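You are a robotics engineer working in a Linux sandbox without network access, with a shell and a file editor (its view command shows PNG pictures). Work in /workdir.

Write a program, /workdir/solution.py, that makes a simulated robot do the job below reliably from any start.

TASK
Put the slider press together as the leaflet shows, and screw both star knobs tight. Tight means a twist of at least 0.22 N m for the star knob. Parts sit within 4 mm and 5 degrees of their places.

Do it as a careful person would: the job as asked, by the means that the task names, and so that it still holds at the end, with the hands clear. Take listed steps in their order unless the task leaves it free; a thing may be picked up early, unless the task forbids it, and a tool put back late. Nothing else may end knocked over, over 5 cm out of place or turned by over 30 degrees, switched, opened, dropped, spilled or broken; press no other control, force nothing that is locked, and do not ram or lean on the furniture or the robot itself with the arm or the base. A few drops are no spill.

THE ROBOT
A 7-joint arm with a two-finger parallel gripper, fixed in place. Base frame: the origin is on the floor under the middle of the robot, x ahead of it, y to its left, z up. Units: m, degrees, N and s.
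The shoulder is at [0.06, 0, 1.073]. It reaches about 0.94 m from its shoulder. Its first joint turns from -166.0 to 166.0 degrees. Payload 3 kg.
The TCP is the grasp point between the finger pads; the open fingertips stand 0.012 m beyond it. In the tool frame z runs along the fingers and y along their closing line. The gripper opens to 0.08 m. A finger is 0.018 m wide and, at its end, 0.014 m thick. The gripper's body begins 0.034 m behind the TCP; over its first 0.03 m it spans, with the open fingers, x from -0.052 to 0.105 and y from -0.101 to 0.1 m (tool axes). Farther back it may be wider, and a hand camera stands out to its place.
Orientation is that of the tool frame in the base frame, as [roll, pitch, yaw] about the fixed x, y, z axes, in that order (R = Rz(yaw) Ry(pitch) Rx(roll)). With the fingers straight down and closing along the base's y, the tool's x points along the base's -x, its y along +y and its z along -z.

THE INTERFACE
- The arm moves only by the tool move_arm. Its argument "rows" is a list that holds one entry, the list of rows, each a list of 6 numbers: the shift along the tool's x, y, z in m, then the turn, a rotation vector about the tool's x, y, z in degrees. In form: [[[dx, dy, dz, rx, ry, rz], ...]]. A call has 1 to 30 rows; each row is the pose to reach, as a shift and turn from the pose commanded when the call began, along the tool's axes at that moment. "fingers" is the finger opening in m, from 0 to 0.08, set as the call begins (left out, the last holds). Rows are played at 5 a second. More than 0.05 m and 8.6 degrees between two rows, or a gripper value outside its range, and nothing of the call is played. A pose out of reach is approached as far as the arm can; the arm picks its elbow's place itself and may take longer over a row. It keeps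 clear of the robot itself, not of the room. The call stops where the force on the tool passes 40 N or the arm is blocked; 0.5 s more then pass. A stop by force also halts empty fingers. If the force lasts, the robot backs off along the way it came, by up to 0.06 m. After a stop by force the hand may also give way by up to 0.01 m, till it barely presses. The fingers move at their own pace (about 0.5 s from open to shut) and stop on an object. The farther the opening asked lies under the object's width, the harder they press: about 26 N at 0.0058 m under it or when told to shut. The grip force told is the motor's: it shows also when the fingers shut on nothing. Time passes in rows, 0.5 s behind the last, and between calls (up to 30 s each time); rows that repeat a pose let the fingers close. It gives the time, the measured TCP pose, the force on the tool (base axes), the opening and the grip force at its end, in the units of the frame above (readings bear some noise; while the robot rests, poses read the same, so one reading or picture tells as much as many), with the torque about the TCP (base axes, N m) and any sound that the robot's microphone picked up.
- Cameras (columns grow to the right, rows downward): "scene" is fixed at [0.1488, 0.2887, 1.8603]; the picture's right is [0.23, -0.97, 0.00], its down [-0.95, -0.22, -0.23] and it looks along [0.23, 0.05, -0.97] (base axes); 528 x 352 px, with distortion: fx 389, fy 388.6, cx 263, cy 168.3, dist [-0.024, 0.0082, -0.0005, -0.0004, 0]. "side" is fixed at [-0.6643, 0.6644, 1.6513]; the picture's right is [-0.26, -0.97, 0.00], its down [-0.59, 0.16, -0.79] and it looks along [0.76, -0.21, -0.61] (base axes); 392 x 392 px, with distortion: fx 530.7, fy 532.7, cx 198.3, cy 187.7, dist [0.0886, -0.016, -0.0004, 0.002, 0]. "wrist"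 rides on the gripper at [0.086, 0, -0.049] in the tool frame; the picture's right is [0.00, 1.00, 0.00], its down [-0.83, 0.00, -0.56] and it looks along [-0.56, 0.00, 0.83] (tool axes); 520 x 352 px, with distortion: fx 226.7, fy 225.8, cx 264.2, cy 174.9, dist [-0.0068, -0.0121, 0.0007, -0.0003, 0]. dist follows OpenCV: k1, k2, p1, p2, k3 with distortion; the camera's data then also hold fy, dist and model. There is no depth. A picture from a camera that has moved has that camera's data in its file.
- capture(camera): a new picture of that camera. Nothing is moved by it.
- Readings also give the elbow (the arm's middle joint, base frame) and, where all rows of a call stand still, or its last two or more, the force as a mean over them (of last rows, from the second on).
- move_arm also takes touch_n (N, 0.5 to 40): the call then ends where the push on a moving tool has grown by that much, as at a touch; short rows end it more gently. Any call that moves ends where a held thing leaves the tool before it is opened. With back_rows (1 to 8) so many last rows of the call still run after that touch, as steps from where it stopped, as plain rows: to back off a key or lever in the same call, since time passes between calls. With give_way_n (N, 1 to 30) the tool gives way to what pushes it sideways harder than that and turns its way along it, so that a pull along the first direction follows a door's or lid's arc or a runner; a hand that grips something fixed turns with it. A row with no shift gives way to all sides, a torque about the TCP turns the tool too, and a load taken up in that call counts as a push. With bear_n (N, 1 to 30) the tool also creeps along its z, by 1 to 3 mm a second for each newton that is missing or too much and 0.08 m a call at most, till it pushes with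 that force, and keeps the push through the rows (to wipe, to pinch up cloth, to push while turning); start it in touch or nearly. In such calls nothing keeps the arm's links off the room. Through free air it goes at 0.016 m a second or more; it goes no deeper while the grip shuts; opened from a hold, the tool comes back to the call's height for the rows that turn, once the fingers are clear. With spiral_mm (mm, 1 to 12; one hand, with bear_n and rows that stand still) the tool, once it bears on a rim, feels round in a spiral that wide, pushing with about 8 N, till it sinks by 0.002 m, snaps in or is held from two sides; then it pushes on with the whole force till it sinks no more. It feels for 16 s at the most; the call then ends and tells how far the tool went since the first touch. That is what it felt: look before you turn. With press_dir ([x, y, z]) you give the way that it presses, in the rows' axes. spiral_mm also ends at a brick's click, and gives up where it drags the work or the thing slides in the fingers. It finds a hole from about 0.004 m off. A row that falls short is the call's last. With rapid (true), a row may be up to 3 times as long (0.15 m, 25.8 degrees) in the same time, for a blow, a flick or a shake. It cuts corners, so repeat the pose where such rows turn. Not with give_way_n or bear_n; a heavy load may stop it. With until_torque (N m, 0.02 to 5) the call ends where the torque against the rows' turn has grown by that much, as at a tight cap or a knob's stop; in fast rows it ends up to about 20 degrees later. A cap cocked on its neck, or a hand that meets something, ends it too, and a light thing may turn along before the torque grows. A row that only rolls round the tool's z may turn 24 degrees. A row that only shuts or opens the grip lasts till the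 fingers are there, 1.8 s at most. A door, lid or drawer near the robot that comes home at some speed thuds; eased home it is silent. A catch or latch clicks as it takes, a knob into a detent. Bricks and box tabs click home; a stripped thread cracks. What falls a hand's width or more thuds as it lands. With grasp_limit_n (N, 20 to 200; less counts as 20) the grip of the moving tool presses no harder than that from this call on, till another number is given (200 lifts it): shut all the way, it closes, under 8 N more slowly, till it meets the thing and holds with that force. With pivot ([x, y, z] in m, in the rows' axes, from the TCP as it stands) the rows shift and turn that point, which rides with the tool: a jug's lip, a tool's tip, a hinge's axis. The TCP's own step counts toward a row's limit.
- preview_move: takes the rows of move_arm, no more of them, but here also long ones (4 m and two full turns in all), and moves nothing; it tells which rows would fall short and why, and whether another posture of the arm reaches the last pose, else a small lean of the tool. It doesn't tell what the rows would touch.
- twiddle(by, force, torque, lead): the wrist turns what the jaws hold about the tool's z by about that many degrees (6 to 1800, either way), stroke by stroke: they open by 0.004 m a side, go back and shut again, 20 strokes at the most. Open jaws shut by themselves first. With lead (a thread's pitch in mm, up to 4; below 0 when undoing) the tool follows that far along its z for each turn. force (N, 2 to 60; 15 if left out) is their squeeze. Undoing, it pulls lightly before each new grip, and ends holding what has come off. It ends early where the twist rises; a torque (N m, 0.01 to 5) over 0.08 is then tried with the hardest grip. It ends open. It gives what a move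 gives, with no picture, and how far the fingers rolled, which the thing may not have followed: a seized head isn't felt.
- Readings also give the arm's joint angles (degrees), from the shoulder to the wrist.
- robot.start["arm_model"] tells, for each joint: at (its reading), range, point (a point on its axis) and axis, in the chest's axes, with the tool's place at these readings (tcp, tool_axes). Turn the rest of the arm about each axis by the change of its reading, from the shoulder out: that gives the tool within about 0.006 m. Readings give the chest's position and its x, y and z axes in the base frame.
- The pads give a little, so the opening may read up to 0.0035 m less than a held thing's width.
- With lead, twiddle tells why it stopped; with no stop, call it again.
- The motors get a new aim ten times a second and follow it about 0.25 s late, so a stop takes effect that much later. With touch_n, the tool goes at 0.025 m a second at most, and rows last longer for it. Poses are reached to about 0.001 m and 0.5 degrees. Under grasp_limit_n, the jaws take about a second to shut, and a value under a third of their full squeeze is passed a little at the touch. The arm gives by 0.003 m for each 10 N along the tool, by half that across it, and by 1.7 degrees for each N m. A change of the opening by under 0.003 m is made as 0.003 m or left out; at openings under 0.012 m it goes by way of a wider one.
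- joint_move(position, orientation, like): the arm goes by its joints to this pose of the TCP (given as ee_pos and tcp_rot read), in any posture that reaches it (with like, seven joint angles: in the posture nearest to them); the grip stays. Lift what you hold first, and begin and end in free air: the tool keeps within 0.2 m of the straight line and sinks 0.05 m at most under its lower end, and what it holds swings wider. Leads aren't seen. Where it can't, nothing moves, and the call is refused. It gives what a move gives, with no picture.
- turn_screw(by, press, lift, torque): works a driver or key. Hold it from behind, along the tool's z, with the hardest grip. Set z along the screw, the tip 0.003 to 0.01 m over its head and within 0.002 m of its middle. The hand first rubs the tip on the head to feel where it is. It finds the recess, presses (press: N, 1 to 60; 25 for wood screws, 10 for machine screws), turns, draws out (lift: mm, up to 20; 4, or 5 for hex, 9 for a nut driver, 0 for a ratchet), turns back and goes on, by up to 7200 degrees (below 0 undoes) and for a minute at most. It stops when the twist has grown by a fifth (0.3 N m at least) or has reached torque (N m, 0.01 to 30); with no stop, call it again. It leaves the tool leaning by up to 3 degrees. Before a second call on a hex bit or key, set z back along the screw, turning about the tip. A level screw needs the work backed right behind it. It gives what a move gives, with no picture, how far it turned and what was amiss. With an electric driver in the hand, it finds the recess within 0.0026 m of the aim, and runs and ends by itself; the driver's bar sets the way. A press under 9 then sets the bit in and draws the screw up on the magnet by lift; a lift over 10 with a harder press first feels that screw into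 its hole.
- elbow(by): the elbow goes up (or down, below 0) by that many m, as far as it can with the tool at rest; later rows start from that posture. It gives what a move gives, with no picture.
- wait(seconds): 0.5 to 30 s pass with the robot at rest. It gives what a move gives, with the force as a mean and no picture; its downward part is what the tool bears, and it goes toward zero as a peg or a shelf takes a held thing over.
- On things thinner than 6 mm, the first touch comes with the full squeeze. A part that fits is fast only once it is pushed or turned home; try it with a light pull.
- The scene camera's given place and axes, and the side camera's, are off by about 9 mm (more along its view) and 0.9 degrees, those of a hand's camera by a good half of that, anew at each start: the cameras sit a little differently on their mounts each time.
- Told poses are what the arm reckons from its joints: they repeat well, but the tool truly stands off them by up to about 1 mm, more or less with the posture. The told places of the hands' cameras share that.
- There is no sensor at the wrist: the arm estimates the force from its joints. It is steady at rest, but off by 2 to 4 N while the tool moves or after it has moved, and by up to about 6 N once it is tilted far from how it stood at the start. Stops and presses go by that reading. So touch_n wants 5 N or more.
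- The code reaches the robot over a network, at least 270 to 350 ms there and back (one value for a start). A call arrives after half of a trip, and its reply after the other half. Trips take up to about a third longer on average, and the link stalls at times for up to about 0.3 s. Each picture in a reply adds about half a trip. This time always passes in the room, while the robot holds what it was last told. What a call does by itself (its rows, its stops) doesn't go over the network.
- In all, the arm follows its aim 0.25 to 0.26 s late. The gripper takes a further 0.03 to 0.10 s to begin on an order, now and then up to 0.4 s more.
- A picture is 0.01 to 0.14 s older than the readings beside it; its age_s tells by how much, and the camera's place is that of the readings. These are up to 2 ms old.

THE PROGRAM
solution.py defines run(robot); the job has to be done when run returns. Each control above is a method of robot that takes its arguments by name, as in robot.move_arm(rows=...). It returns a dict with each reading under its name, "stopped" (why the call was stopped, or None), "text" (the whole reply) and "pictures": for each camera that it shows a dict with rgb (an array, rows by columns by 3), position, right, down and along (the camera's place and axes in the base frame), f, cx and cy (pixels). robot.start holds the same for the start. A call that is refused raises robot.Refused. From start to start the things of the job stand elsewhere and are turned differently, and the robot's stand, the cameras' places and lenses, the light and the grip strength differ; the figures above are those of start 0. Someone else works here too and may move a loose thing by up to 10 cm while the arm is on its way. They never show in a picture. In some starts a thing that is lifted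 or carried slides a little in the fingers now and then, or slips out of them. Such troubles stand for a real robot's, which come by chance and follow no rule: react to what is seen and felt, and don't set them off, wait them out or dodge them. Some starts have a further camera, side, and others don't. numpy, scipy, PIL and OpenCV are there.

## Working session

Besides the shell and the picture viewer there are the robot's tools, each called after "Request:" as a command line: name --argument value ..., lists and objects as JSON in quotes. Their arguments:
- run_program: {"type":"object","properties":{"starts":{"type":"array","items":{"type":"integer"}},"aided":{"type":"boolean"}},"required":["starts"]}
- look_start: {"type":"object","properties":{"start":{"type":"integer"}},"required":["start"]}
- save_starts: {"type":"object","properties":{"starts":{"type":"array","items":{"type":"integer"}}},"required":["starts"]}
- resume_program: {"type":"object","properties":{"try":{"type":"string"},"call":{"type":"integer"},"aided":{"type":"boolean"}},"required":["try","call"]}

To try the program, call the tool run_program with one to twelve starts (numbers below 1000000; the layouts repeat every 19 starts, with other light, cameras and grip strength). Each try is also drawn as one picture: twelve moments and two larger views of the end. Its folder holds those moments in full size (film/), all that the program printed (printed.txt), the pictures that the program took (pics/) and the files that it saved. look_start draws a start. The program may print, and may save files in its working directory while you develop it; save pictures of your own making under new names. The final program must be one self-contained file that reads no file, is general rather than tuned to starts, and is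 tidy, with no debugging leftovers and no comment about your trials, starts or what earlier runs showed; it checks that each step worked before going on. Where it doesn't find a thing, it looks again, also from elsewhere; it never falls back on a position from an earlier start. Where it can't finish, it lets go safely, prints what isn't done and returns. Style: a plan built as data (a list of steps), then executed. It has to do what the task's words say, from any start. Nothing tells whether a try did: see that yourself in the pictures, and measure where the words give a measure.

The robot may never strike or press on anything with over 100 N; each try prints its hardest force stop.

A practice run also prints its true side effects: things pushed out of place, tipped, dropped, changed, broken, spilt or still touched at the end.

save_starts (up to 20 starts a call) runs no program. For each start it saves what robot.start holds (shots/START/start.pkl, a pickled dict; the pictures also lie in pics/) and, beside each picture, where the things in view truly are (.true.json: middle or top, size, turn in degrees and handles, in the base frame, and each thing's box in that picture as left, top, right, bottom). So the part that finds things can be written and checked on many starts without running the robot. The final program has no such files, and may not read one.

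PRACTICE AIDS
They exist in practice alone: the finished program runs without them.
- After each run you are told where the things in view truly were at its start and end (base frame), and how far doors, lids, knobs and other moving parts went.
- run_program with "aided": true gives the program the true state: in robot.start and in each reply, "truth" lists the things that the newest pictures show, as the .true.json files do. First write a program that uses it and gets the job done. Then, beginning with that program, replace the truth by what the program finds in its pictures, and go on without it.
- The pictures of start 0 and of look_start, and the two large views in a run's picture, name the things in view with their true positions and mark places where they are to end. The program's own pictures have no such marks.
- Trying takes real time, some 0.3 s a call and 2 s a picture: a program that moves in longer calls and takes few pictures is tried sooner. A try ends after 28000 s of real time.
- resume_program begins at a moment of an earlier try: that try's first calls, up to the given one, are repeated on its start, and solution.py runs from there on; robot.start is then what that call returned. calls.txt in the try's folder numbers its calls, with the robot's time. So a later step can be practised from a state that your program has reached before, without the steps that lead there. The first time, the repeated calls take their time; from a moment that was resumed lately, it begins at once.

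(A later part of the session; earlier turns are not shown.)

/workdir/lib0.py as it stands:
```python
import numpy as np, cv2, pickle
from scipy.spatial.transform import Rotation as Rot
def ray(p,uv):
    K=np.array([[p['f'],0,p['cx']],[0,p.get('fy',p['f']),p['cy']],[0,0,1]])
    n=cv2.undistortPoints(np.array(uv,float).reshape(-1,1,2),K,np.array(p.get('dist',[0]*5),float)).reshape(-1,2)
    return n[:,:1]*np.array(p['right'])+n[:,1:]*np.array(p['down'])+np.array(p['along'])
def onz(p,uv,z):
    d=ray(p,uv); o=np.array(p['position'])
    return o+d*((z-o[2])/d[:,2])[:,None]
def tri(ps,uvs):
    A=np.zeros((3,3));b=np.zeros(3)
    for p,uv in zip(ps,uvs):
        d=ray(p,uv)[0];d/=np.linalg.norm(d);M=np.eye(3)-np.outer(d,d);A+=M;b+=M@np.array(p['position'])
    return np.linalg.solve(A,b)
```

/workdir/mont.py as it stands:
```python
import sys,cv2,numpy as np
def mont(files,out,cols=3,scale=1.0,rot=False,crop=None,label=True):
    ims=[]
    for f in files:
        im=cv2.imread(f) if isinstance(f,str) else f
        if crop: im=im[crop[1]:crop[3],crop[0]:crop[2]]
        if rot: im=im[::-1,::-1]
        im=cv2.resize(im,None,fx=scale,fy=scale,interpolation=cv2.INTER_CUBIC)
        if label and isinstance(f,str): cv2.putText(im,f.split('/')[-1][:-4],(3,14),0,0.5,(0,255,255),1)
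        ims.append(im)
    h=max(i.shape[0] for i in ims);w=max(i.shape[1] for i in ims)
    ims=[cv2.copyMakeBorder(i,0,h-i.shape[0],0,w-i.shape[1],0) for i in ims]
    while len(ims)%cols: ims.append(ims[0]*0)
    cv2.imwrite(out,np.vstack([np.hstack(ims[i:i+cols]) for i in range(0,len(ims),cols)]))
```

View /workdir/v/a.png

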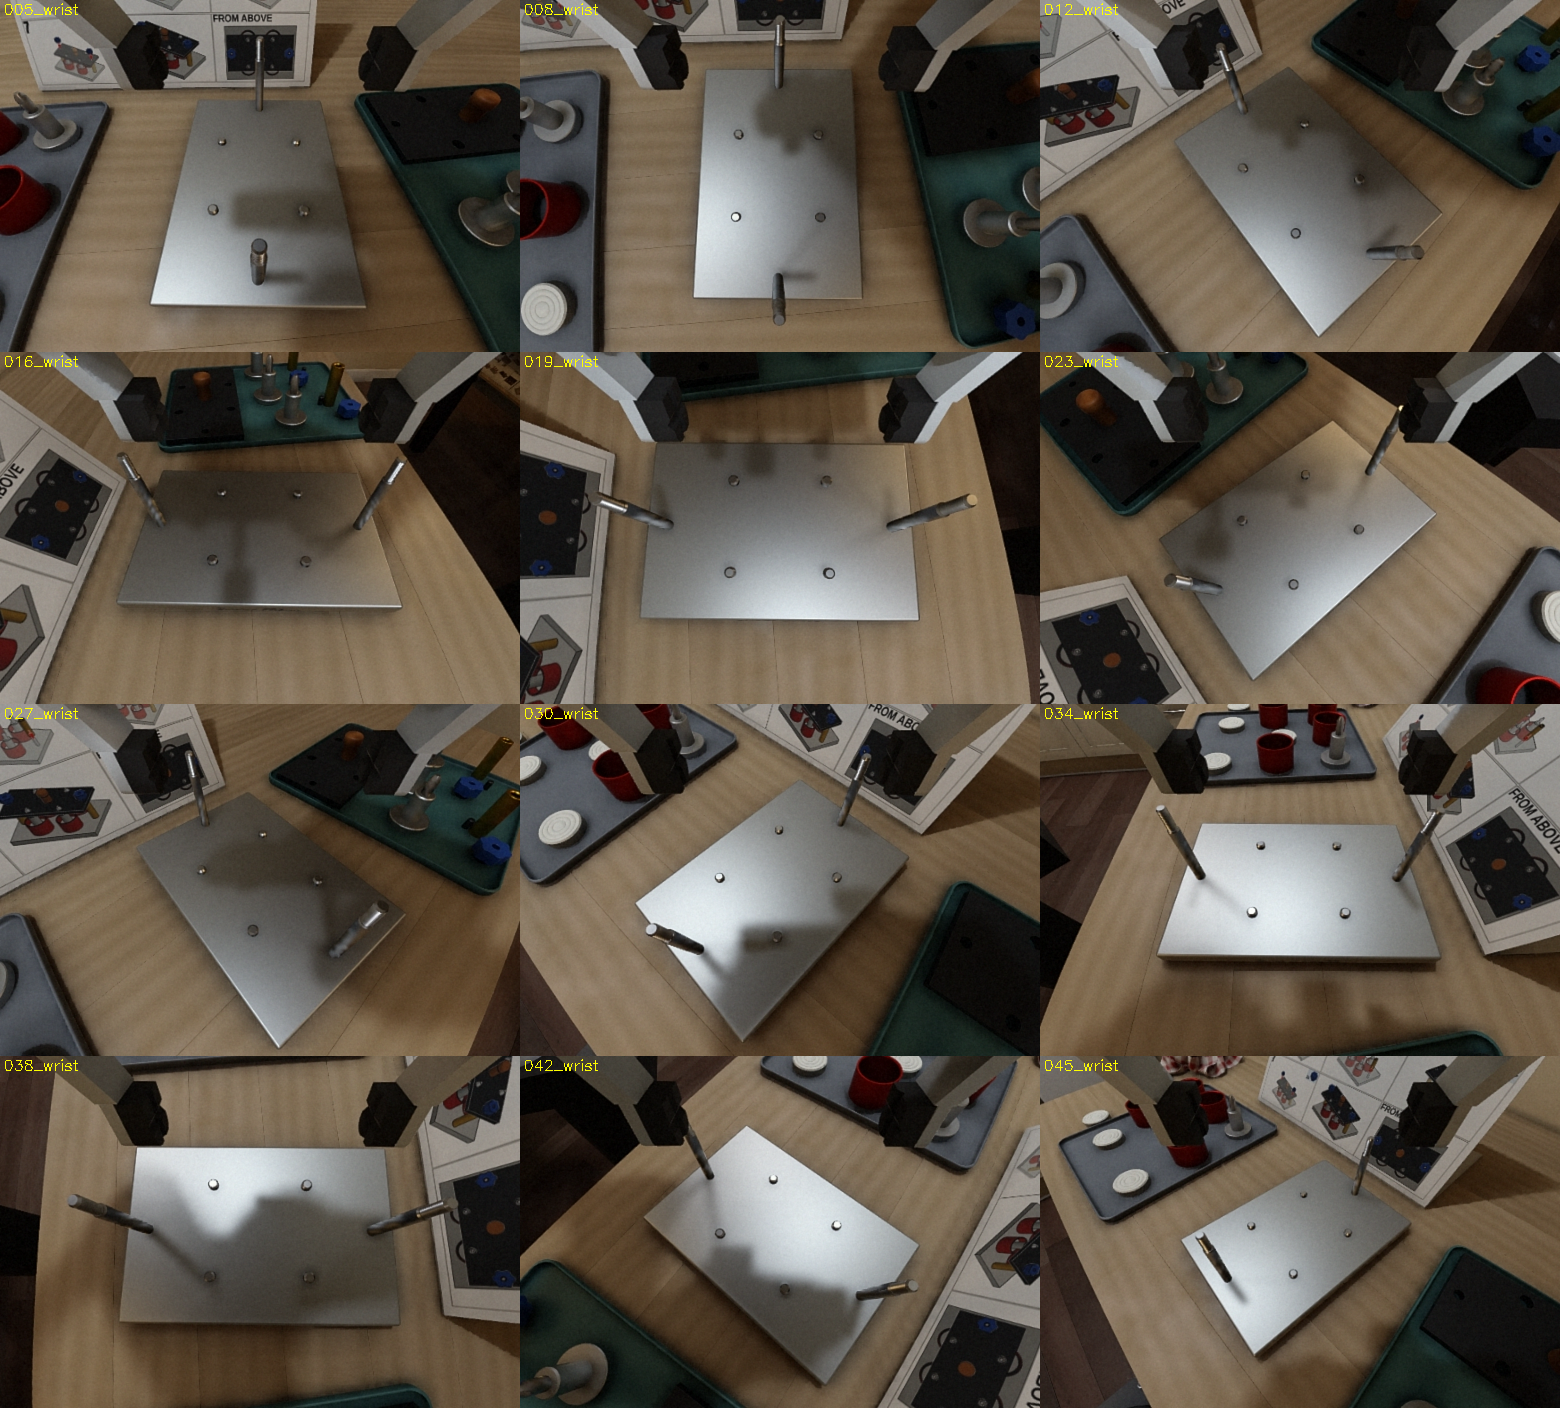

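View /workdir/v/b.png

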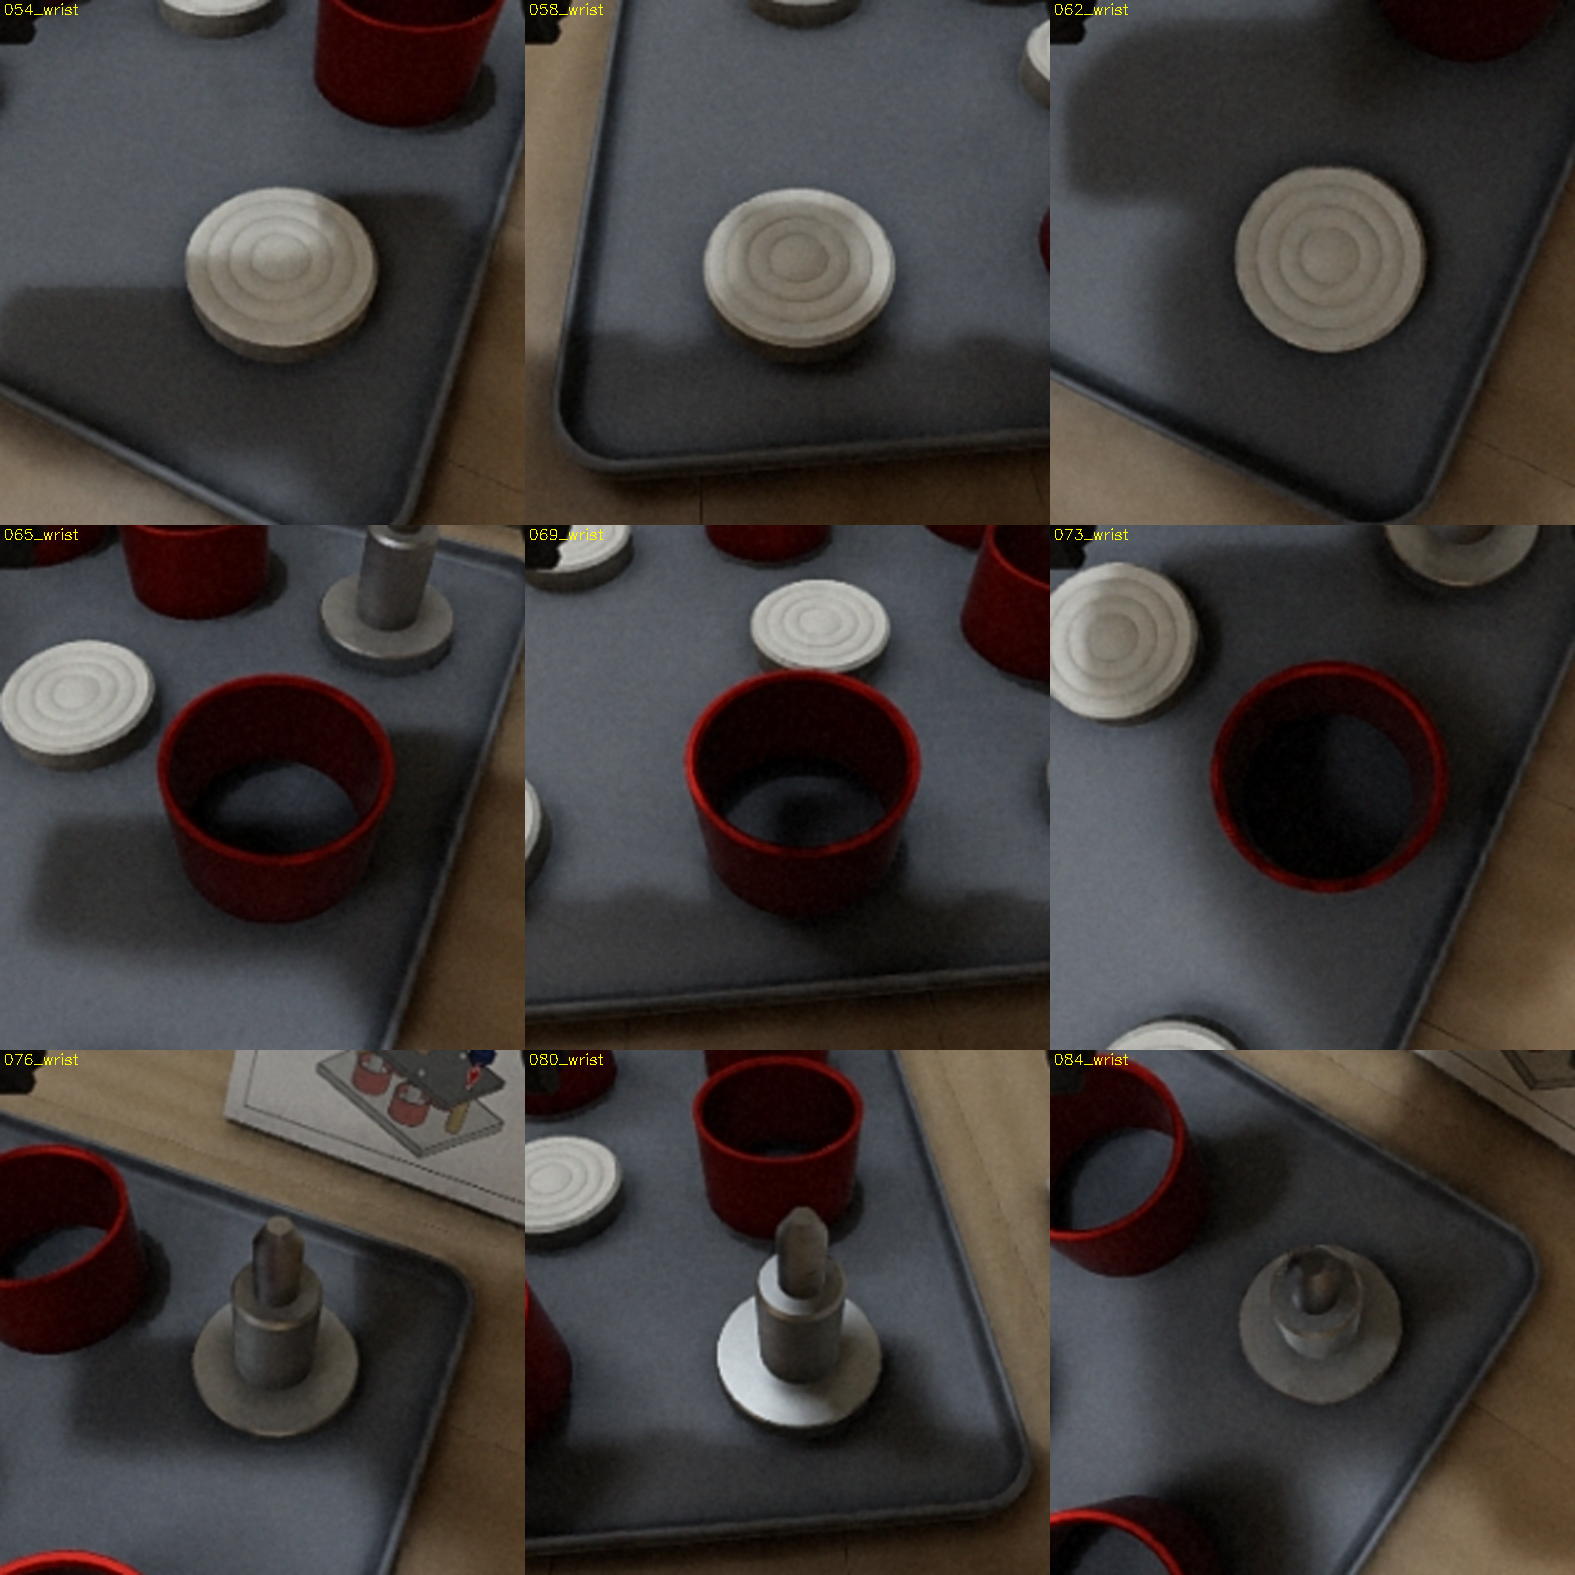

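View /workdir/v/c.png

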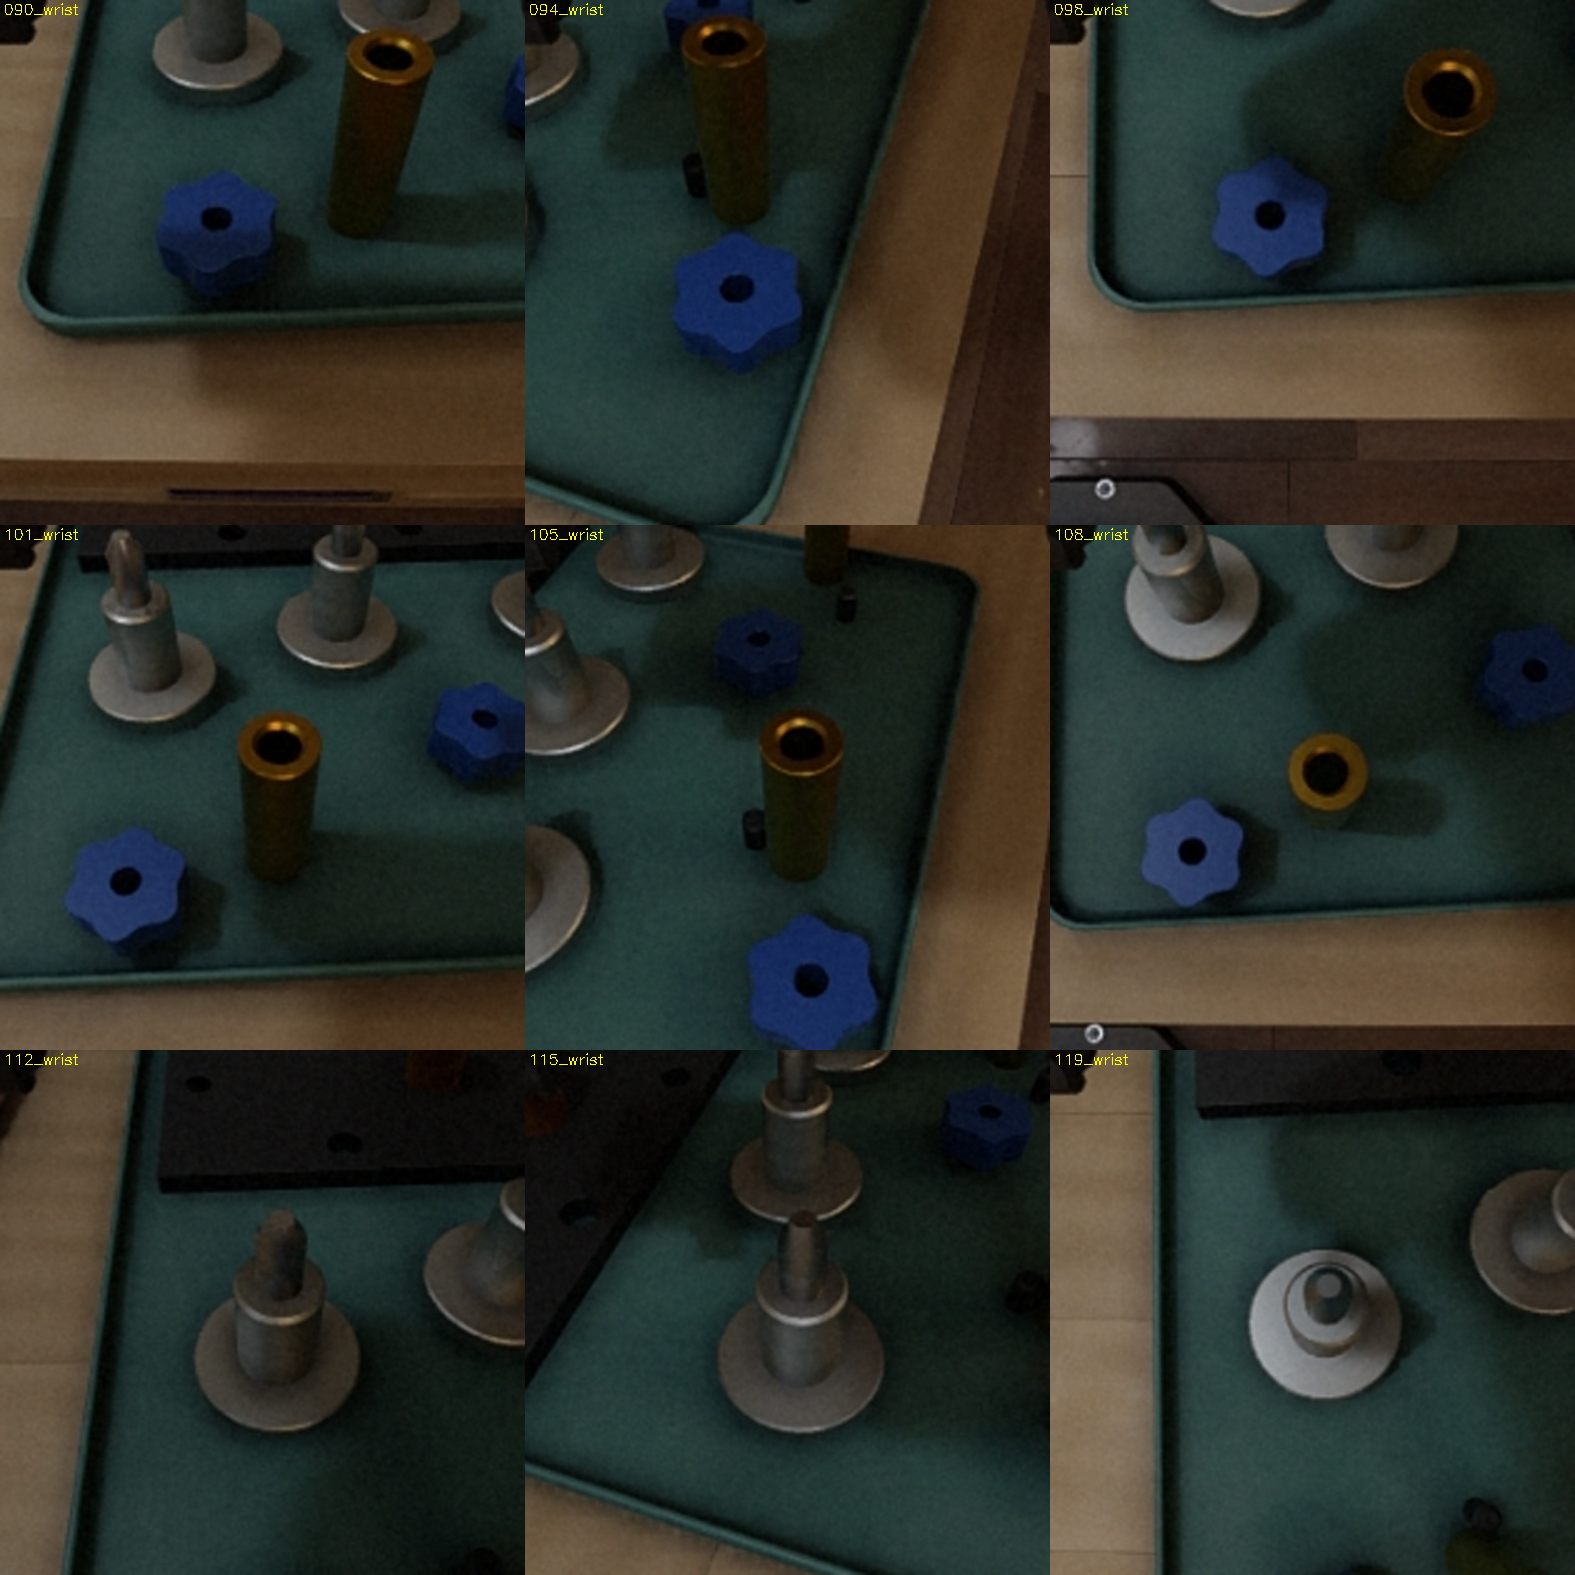

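View /workdir/v/d.png

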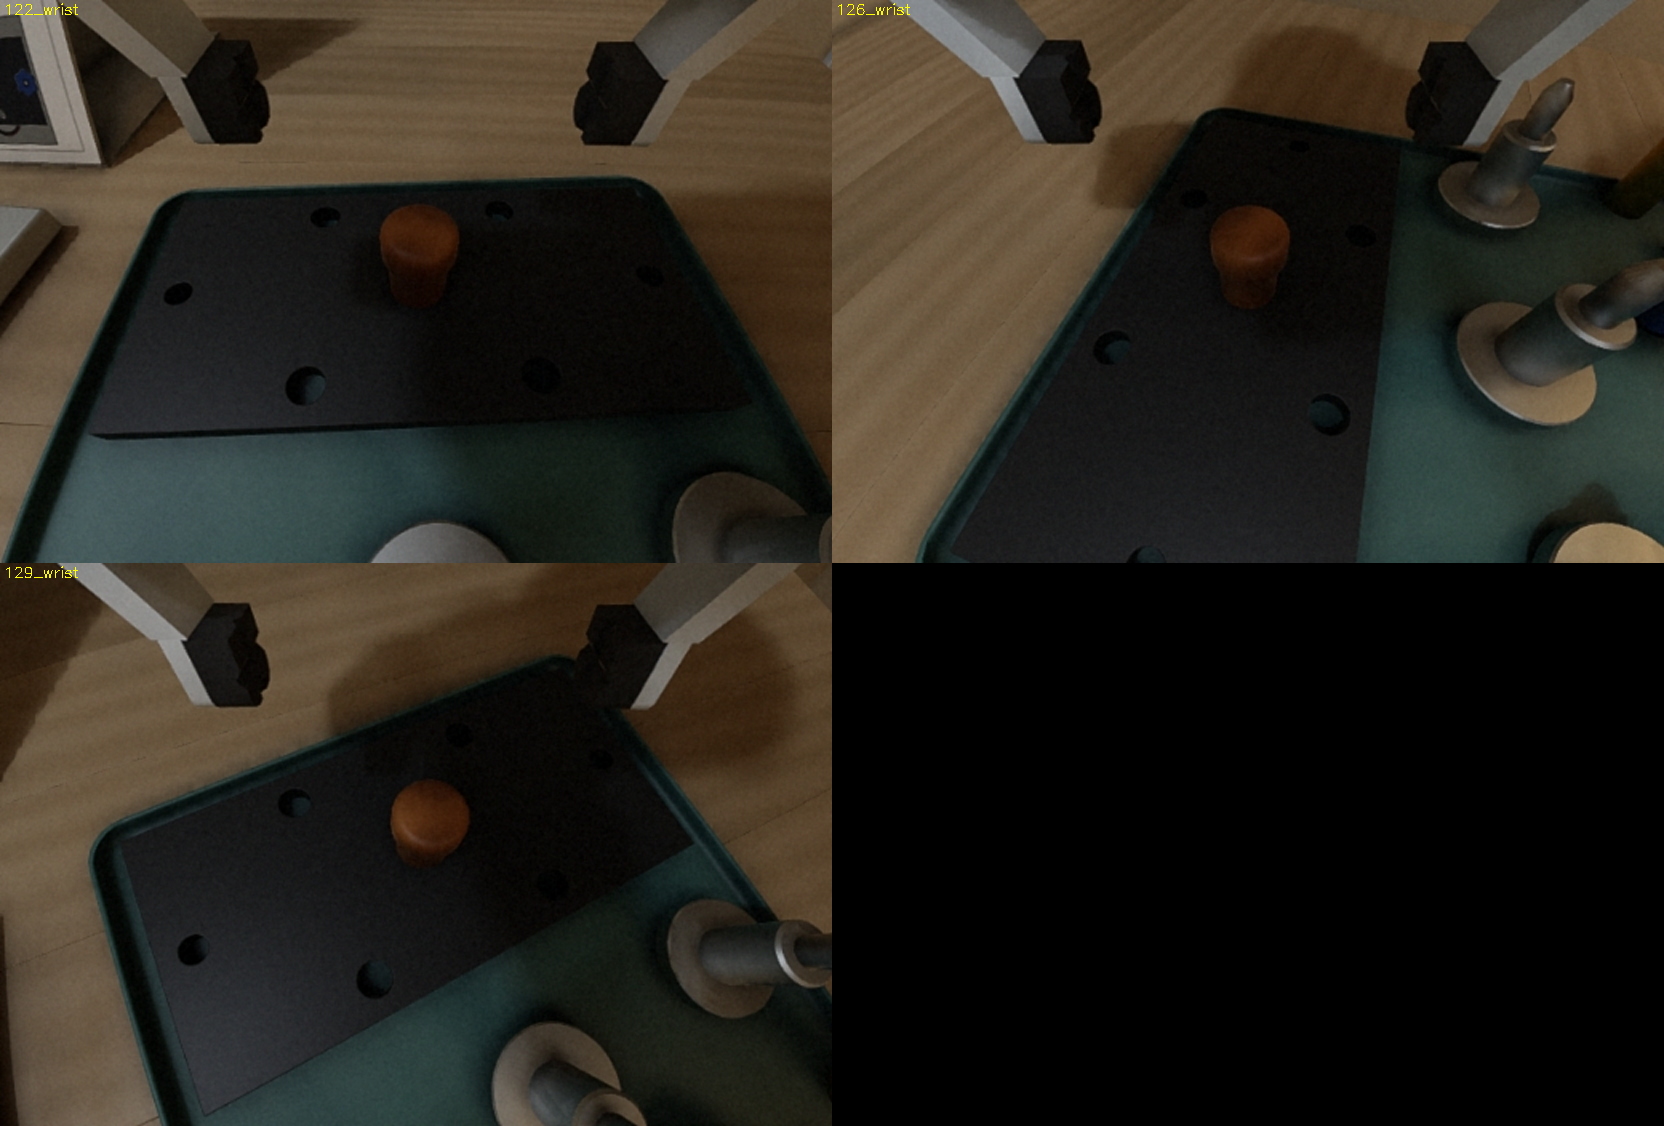

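```bash
cd /workdir; python3 -c "
from lib0 import *
np.set_printoptions(precision=4,suppress=True,linewidth=150)
def m(p,ee,rot):
    R=Rot.from_euler('xyz',rot,degrees=True)
    return R.inv().apply(p['position']-np.array(ee))*1000,R.inv().apply(p['along']),R.inv().apply(p['right'])
for i in range(0,19,3):
    d=pickle.load(open(f'shots/{i}/start.pkl','rb'));p=d['pictures']['wrist']
    print(i,*m(p,d['ee_pos'],d['tcp_rot']),p['cx'],p['cy'],p['fy'],p['dist'])
L=pickle.load(open('runs/004_start0/log.pkl','rb'))
M=np.array([np.concatenate(m(l['pic'],l['ee'],l['rot'])) for l in L]);print(M.mean(0),M.std(0))
from mont import *
mont([f'shots/{i}/pics/000_wrist.png' for i in range(12)],'v/a.png',3,1,False,(0,200,520,352))
"
```

```text
0 [ 86.9   1.  -49.6] [-0.5627 -0.0004  0.8267] [-0.0001  1.      0.0003] 264.2 174.9 225.8 [-0.0068 -0.0121  0.0007 -0.0003  0.    ]
3 [ 84.8   0.3 -49.2] [-0.5611 -0.0012  0.8278] [-0.0017  1.      0.0003] 264.2 174.9 225.8 [-0.0068 -0.0121  0.0007 -0.0003  0.    ]
6 [ 86.499   0.651 -49.   ] [-0.5627  0.0002  0.8267] [ 0.0001  1.     -0.0002] 264.2 174.9 225.8 [-0.0068 -0.0121  0.0007 -0.0003  0.    ]
9 [ 87.2   0.2 -49.2] [-0.5636 -0.0003  0.8261] [-0.0007  1.     -0.0002] 264.2 174.9 225.8 [-0.0068 -0.0121  0.0007 -0.0003  0.    ]
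12 [ 84.6  -0.2 -49.2] [-0.5614 -0.0012  0.8275] [-0.0017  1.      0.0003] 264.2 174.9 225.8 [-0.0068 -0.0121  0.0007 -0.0003  0.    ]
15 [ 86.2  -1.1 -49.2] [-0.5626  0.0008  0.8268] [ 0.0008  1.     -0.0004] 264.2 174.9 225.8 [-0.0068 -0.0121  0.0007 -0.0003  0.    ]
18 [ 84.9  -0.2 -49.2] [-0.5639  0.0002  0.8259] [-0.0005  1.     -0.0005] 264.2 174.9 225.8 [-0.0068 -0.0121  0.0007 -0.0003  0.    ]
[ 86.0626   0.6119 -49.1717  -0.562   -0.0001   0.8271  -0.0005   1.      -0.0002] [0.7562 0.5636 0.2386 0.0006 0.0006 0.0004 0.0005 0.     0.0007]
```

View /workdir/runs/004_start0/film.png

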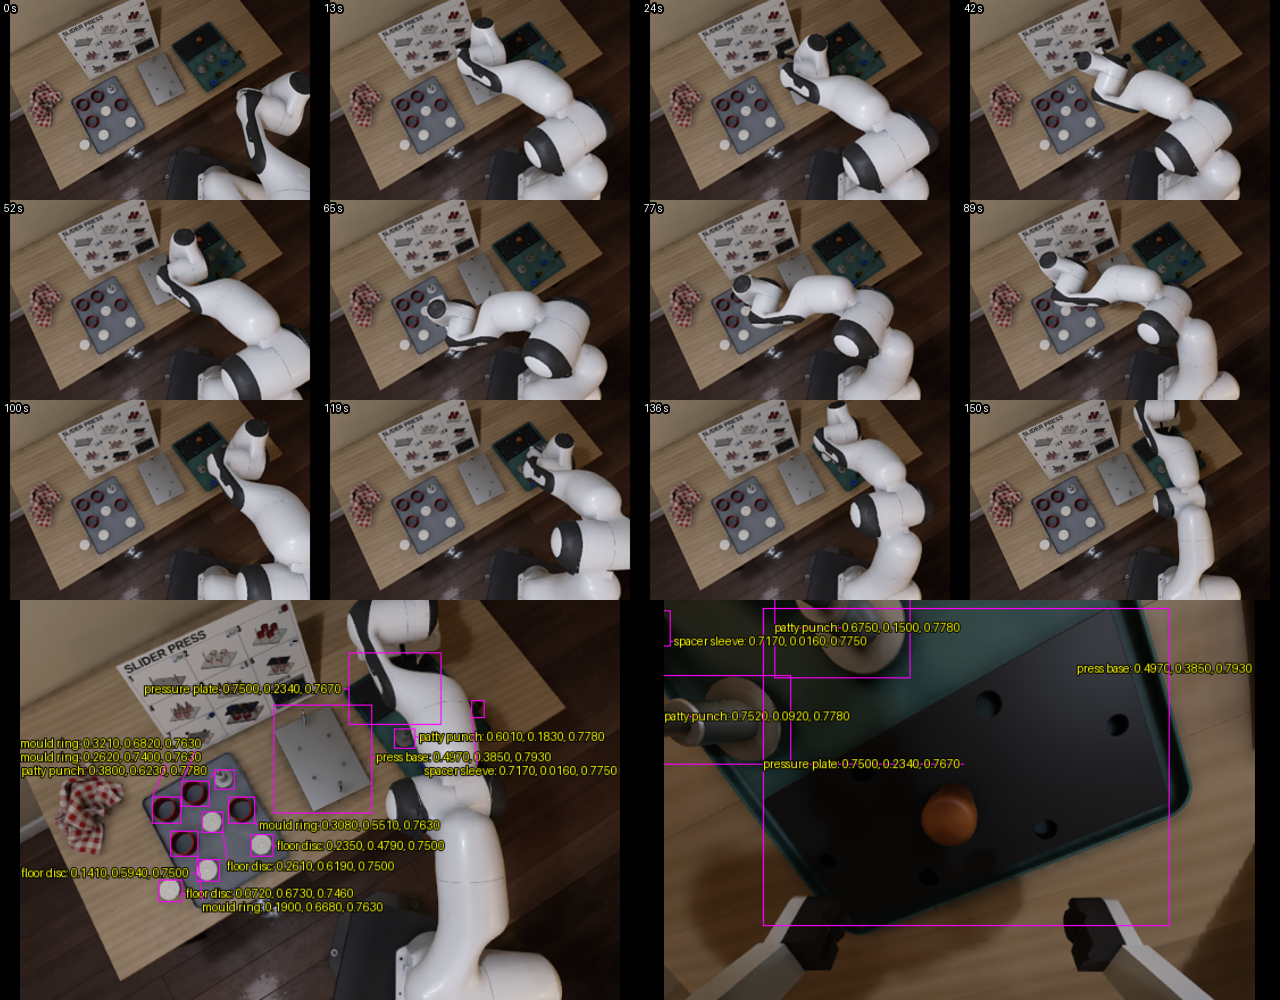

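View /workdir/v/a.png

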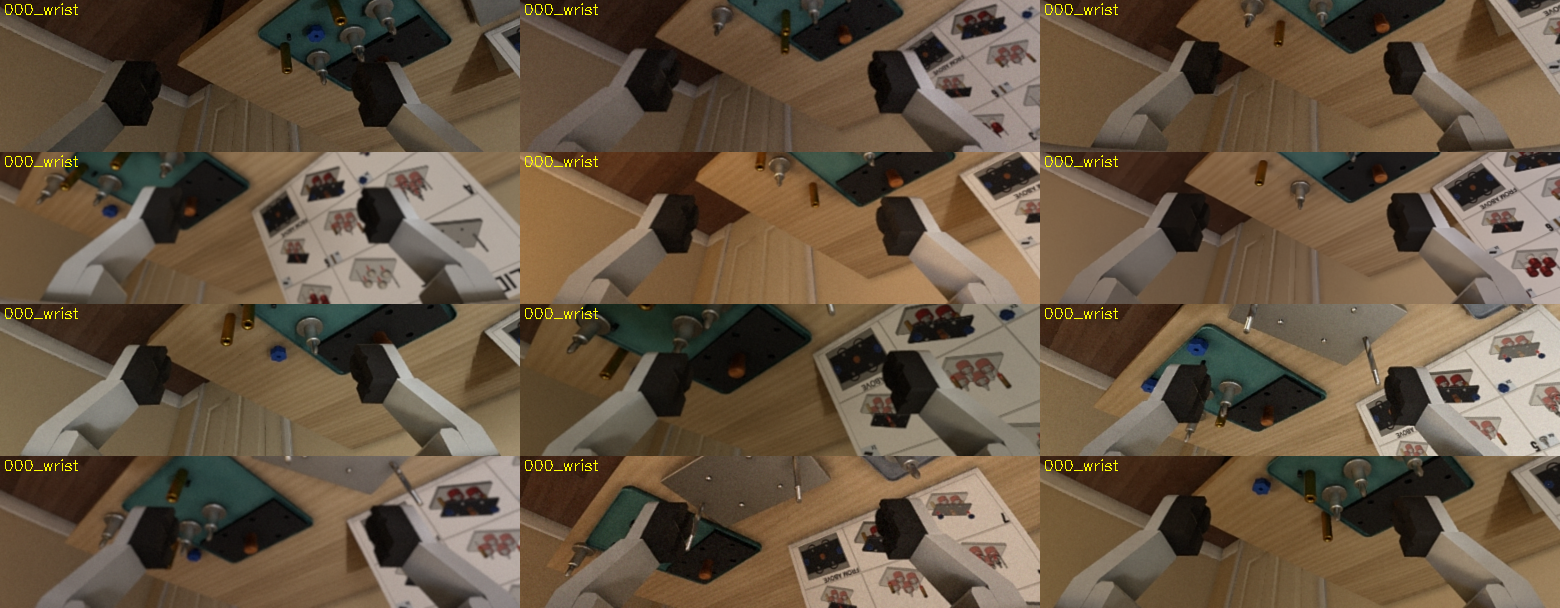

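```bash
cd /workdir; cat > ba.py <<'EOF'
from lib0 import *
from scipy.optimize import least_squares
from scipy.sparse import lil_matrix
np.set_printoptions(precision=3,suppress=True,linewidth=170)
L=pickle.load(open('runs/004_start0/log.pkl','rb'))
Rn=np.array([[0,1,0],[-0.8269,0,-0.5623],[-0.5623,0,0.8269]]).T; tn=np.array([0.086,0,-0.0492])
for l in L:
    p=l['pic']; R=Rot.from_euler('xyz',l['rot'],degrees=True).as_matrix()
    l['c1']=p['position'];l['R1']=Rot.from_matrix(np.array([p['right'],p['down'],p['along']]).T).as_matrix()
    l['c2']=np.array(l['ee'])+R@tn; l['R2']=R@Rn
    print(l['tag'],np.array(l['ee']),(l['c1']-l['c2'])*1000,R.T@(l['c1']-l['c2'])*1000,np.degrees(Rot.from_matrix(l['R1']@l['R2'].T).as_rotvec()))
EOF
python3 ba.py
```

```text
base [0.456 0.35  0.914] [-0.679  0.654 -0.15 ] [0.096 0.938 0.15 ] [-0.038  0.061 -0.075]
base [0.511 0.397 0.921] [-1.137  0.593 -0.034] [0.434 1.183 0.238] [-0.03   0.006 -0.034]
base [0.485 0.386 0.922] [-0.6    0.839 -0.113] [0.555 0.837 0.263] [ 0.01   0.062 -0.019]
base [0.463 0.426 0.912] [-0.897  0.821  0.05 ] [ 1.206 -0.154 -0.048] [-0.082  0.029 -0.025]
base [0.511 0.368 0.892] [-0.731  0.766 -0.135] [ 0.9   -0.067  0.569] [-0.038 -0.003 -0.094]
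base [0.497 0.396 0.922] [-0.751  0.808 -0.127] [ 0.745 -0.753  0.331] [-0.053 -0.028 -0.007]
base [0.443 0.384 0.913] [-1.145  1.127 -0.099] [1.141 1.132 0.103] [-0.015  0.044 -0.076]
base [0.495 0.36  0.921] [-0.86   0.833  0.014] [-0.74   0.93  -0.148] [-0.048  0.069 -0.051]
base [0.531 0.343 0.913] [-0.737  0.758  0.   ] [-1.055  0.078 -0.004] [-0.039  0.082 -0.059]
base [0.483 0.401 0.892] [-0.95   0.783 -0.035] [-1.115  0.223 -0.474] [-0.044 -0.05  -0.024]
base [0.508 0.383 0.923] [-0.787  0.761  0.018] [-0.875 -0.608 -0.252] [-0.039  0.066 -0.044]
base [0.497 0.303 0.955] [-0.85   0.713 -0.15 ] [-0.718  0.846  0.149] [ 0.009  0.062 -0.043]
base [0.385 0.293 0.915] [-0.848  0.597  0.081] [ 0.222  1.001 -0.169] [-0.057  0.07  -0.004]
disc [0.234 0.476 0.84 ] [-0.985  0.94  -0.3  ] [-0.542  1.248  0.302] [ 0.032  0.064 -0.054]
disc [0.238 0.476 0.84 ] [-0.295  0.683 -0.2  ] [-0.712 -0.215  0.2  ] [ 0.006  0.027 -0.027]
disc [0.245 0.509 0.834] [-0.825  0.706  0.064] [-0.319  1.016 -0.221] [-0.051  0.078 -0.051]
ring [0.307 0.548 0.854] [-0.798  0.745 -0.25 ] [-0.429  1.004  0.251] [-0.061  0.087  0.002]
ring [0.31  0.548 0.854] [-1.06   0.751  0.15 ] [-1.256  0.334 -0.152] [-0.015 -0.009 -0.037]
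ring [0.319 0.581 0.848] [-0.769  0.453  0.166] [-0.081  0.878 -0.214] [ 0.004 -0.044  0.01 ]
punch [0.379 0.621 0.864] [-0.927  0.465 -0.2  ] [-0.121  1.03   0.2  ] [ 0.01  -0.01  -0.058]
punch [0.382 0.62  0.863] [-0.507  1.05  -0.1  ] [-1.132 -0.282  0.097] [-0.008  0.038 -0.   ]
punch [0.389 0.648 0.859] [-0.702  0.664  0.149] [-0.445  0.815 -0.305] [-0.054  0.037 -0.094]
knob [0.538 0.087 0.849] [-0.634  0.635 -0.35 ] [-0.003  0.899  0.347] [ 0.035  0.027 -0.009]
knob [0.537 0.092 0.849] [-0.98   0.619 -0.05 ] [1.15  0.147 0.048] [-0.059  0.025 -0.012]
knob [0.561 0.112 0.852] [-0.958  0.677 -0.035] [0.17  1.155 0.114] [-0.017 -0.008 -0.013]
sleeve [0.579 0.091 0.874] [-1.106  0.682 -0.199] [0.294 1.264 0.207] [-0.039 -0.012 -0.045]
sleeve [0.578 0.094 0.873] [-1.131  0.627  0.   ] [1.29  0.095 0.   ] [-0.034  0.02  -0.051]
sleeve [0.603 0.114 0.878] [-0.777  0.797  0.064] [ 0.02   1.114 -0.062] [-0.036  0.052  0.015]
punch [0.598 0.181 0.863] [-0.672  0.728  0.45 ] [-0.038  0.99  -0.451] [-0.021  0.069  0.008]
punch [0.598 0.184 0.864] [-0.78   1.033  0.05 ] [ 1.142  0.608 -0.051] [ 0.013  0.05  -0.067]
punch [0.623 0.205 0.868] [-0.888  0.708  0.165] [ 0.188  1.127 -0.096] [ 0.005  0.037 -0.032]
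plate [0.747 0.231 0.844] [-0.917  0.717  0.15 ] [ 0.139  1.156 -0.148] [-0.106  0.039 -0.028]
plate [0.747 0.236 0.844] [-0.935  0.791  0.15 ] [ 1.182  0.322 -0.148] [-0.004 -0.021  0.007]
plate [0.764 0.249 0.846] [-1.014  0.162 -0.125] [0.831 0.515 0.336] [-0.039  0.061 -0.01 ]
```

```bash
cd /workdir; cat > ba.py <<'EOF'
from lib0 import *
import sys
from scipy.optimize import least_squares
np.set_printoptions(precision=3,suppress=True,linewidth=170)
L=pickle.load(open('runs/004_start0/log.pkl','rb'))[:13]
Rn=np.array([[0,1,0],[-0.8269,0,-0.5623],[-0.5623,0,0.8269]]).T; tn=np.array([0.086,0,-0.0492])
for l in L:
    p=l['pic']; R=Rot.from_euler('xyz',l['rot'],degrees=True).as_matrix()
    l['c1']=p['position'];l['R1']=Rot.from_matrix(np.array([p['right'],p['down'],p['along']]).T).as_matrix()
    l['c2']=np.array(l['ee'])+R@tn; l['R2']=R@Rn
p=L[0]['pic'];K=np.array([[p['f'],0,p['cx']],[0,p['fy'],p['cy']],[0,0,1]]);D=p['dist']
def proj(P,c,R):
    q=(P-c)@R; x,y=q[:,0]/q[:,2],q[:,1]/q[:,2]; r2=x*x+y*y; k=1+D[0]*r2+D[1]*r2*r2
    return np.c_[K[0,0]*(x*k+2*D[2]*x*y+D[3]*(r2+2*x*x))+K[0,2],K[1,1]*(y*k+D[2]*(r2+2*y*y)+2*D[3]*x*y)+K[1,2]]
from scipy.ndimage import map_coordinates,gaussian_filter
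for l in L:
    l['im']=gaussian_filter(np.log(l['pic']['rgb'].astype(float)+12),(0.6,0.6,0))
def search(im,uv,n,w):
    s=np.arange(-w-1,w+1.01,0.5); t=n[:,::-1]*[1,-1]
    prof=0
    for a in (-2,-1,0,1,2):
        pts=uv[:,None]+s[None,:,None]*n[:,None]+a*t[:,None]
        prof=prof+np.stack([map_coordinates(im[...,c],[pts[...,1],pts[...,0]],order=1,mode='nearest') for c in range(3)],-1)/5
    g=prof[:,2:]-prof[:,:-2]; g=np.abs(g[...,0]-g[...,2])*2+np.abs(g.mean(-1))*0.5; s=s[1:-1]
    k=np.clip(g.argmax(1),1,len(s)-2);i=np.arange(len(g));a,b,c=g[i,k-1],g[i,k],g[i,k+1]
    return s[k]+0.5*np.clip((a-c)/(2*(a-2*b+c)-1e-9),-1,1),b
def rect(x):
    cx,cy,z,yaw,a,b=x
    C=np.array([[a,b],[-a,b],[-a,-b],[a,-b],[a,b]]);t=np.linspace(.04,.96,24)[:,None]
    P=np.vstack([C[i]+t*(C[i+1]-C[i]) for i in range(4)]);T=np.repeat(np.diff(C,axis=0),24,0)
    R=np.array([[np.cos(yaw),-np.sin(yaw)],[np.sin(yaw),np.cos(yaw)]])
    return np.c_[P@R.T+[cx,cy],np.full(len(P),z)],np.c_[T@R.T,np.zeros(len(P))]
def cam(l,h,m): 
    R=l['R'+m]; return l['c'+m]+R@h[:3],R@Rot.from_rotvec(h[3:]).as_matrix()
for m in '12':
    x=np.r_[0.497,0.385,0.756,np.radians(-140),.125,.085,np.zeros(6)]
    for w in (10,8,5,3,2,2):
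        obs=[]
        for l in L:
            c,R=cam(l,x[6:],m);P,T=rect(x[:6]);uv=proj(P,c,R);t=proj(P+T*1e-3,c,R)-uv;t/=np.linalg.norm(t,axis=1)[:,None];n=t[:,::-1]*[1,-1]
            d,g=search(l['im'],uv,n,w);obs.append((uv+d[:,None]*n,n,g>0.05))
        def res(x):
            P,T=rect(x[:6]);return np.concatenate([(((proj(P,*cam(l,x[6:],m))-o[0])*o[1]).sum(1))[o[2]] for l,o in zip(L,obs)])
        r=least_squares(res,x,loss='cauchy',f_scale=0.3+w*0.1,x_scale=1e-3);x=r.x
    print(m,x[:3]*1000,np.degrees(x[3]),x[4:6]*1000,x[6:9]*1000,np.degrees(x[9:]),np.median(np.abs(r.fun)))
    if m=='1':
        for l in L: l['c'],l['R']=cam(l,x[6:],m)
        pickle.dump(x,open('x0.pkl','wb'))
        ims=[]
        for l,o in zip(L,obs):
            im=cv2.resize(l['pic']['rgb'][...,::-1],None,fx=2,fy=2,interpolation=cv2.INTER_CUBIC)
            for u in proj(rect(x[:6])[0],l['c'],l['R']): cv2.circle(im,tuple(int(v) for v in (u*2+.5)*16),12,(0,255,0),-1,cv2.LINE_AA,4)
            ims.append(im)
        from mont import *
        mont([ims[3],ims[8]],'v/a.png',1)
EOF
python3 ba.py
```

```text
1 [495.7   385.373 756.691] -140.14355509509258 [123.735  83.781] [ 2.502 -0.766  6.474] [ 0.348  0.368 -0.435] 0.2192095219806472
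2 [496.622 384.8   756.886] -139.91237659114682 [123.665  83.767] [ 2.396 -0.601  6.459] [ 0.383  0.411 -0.616] 0.26017691481756716
```

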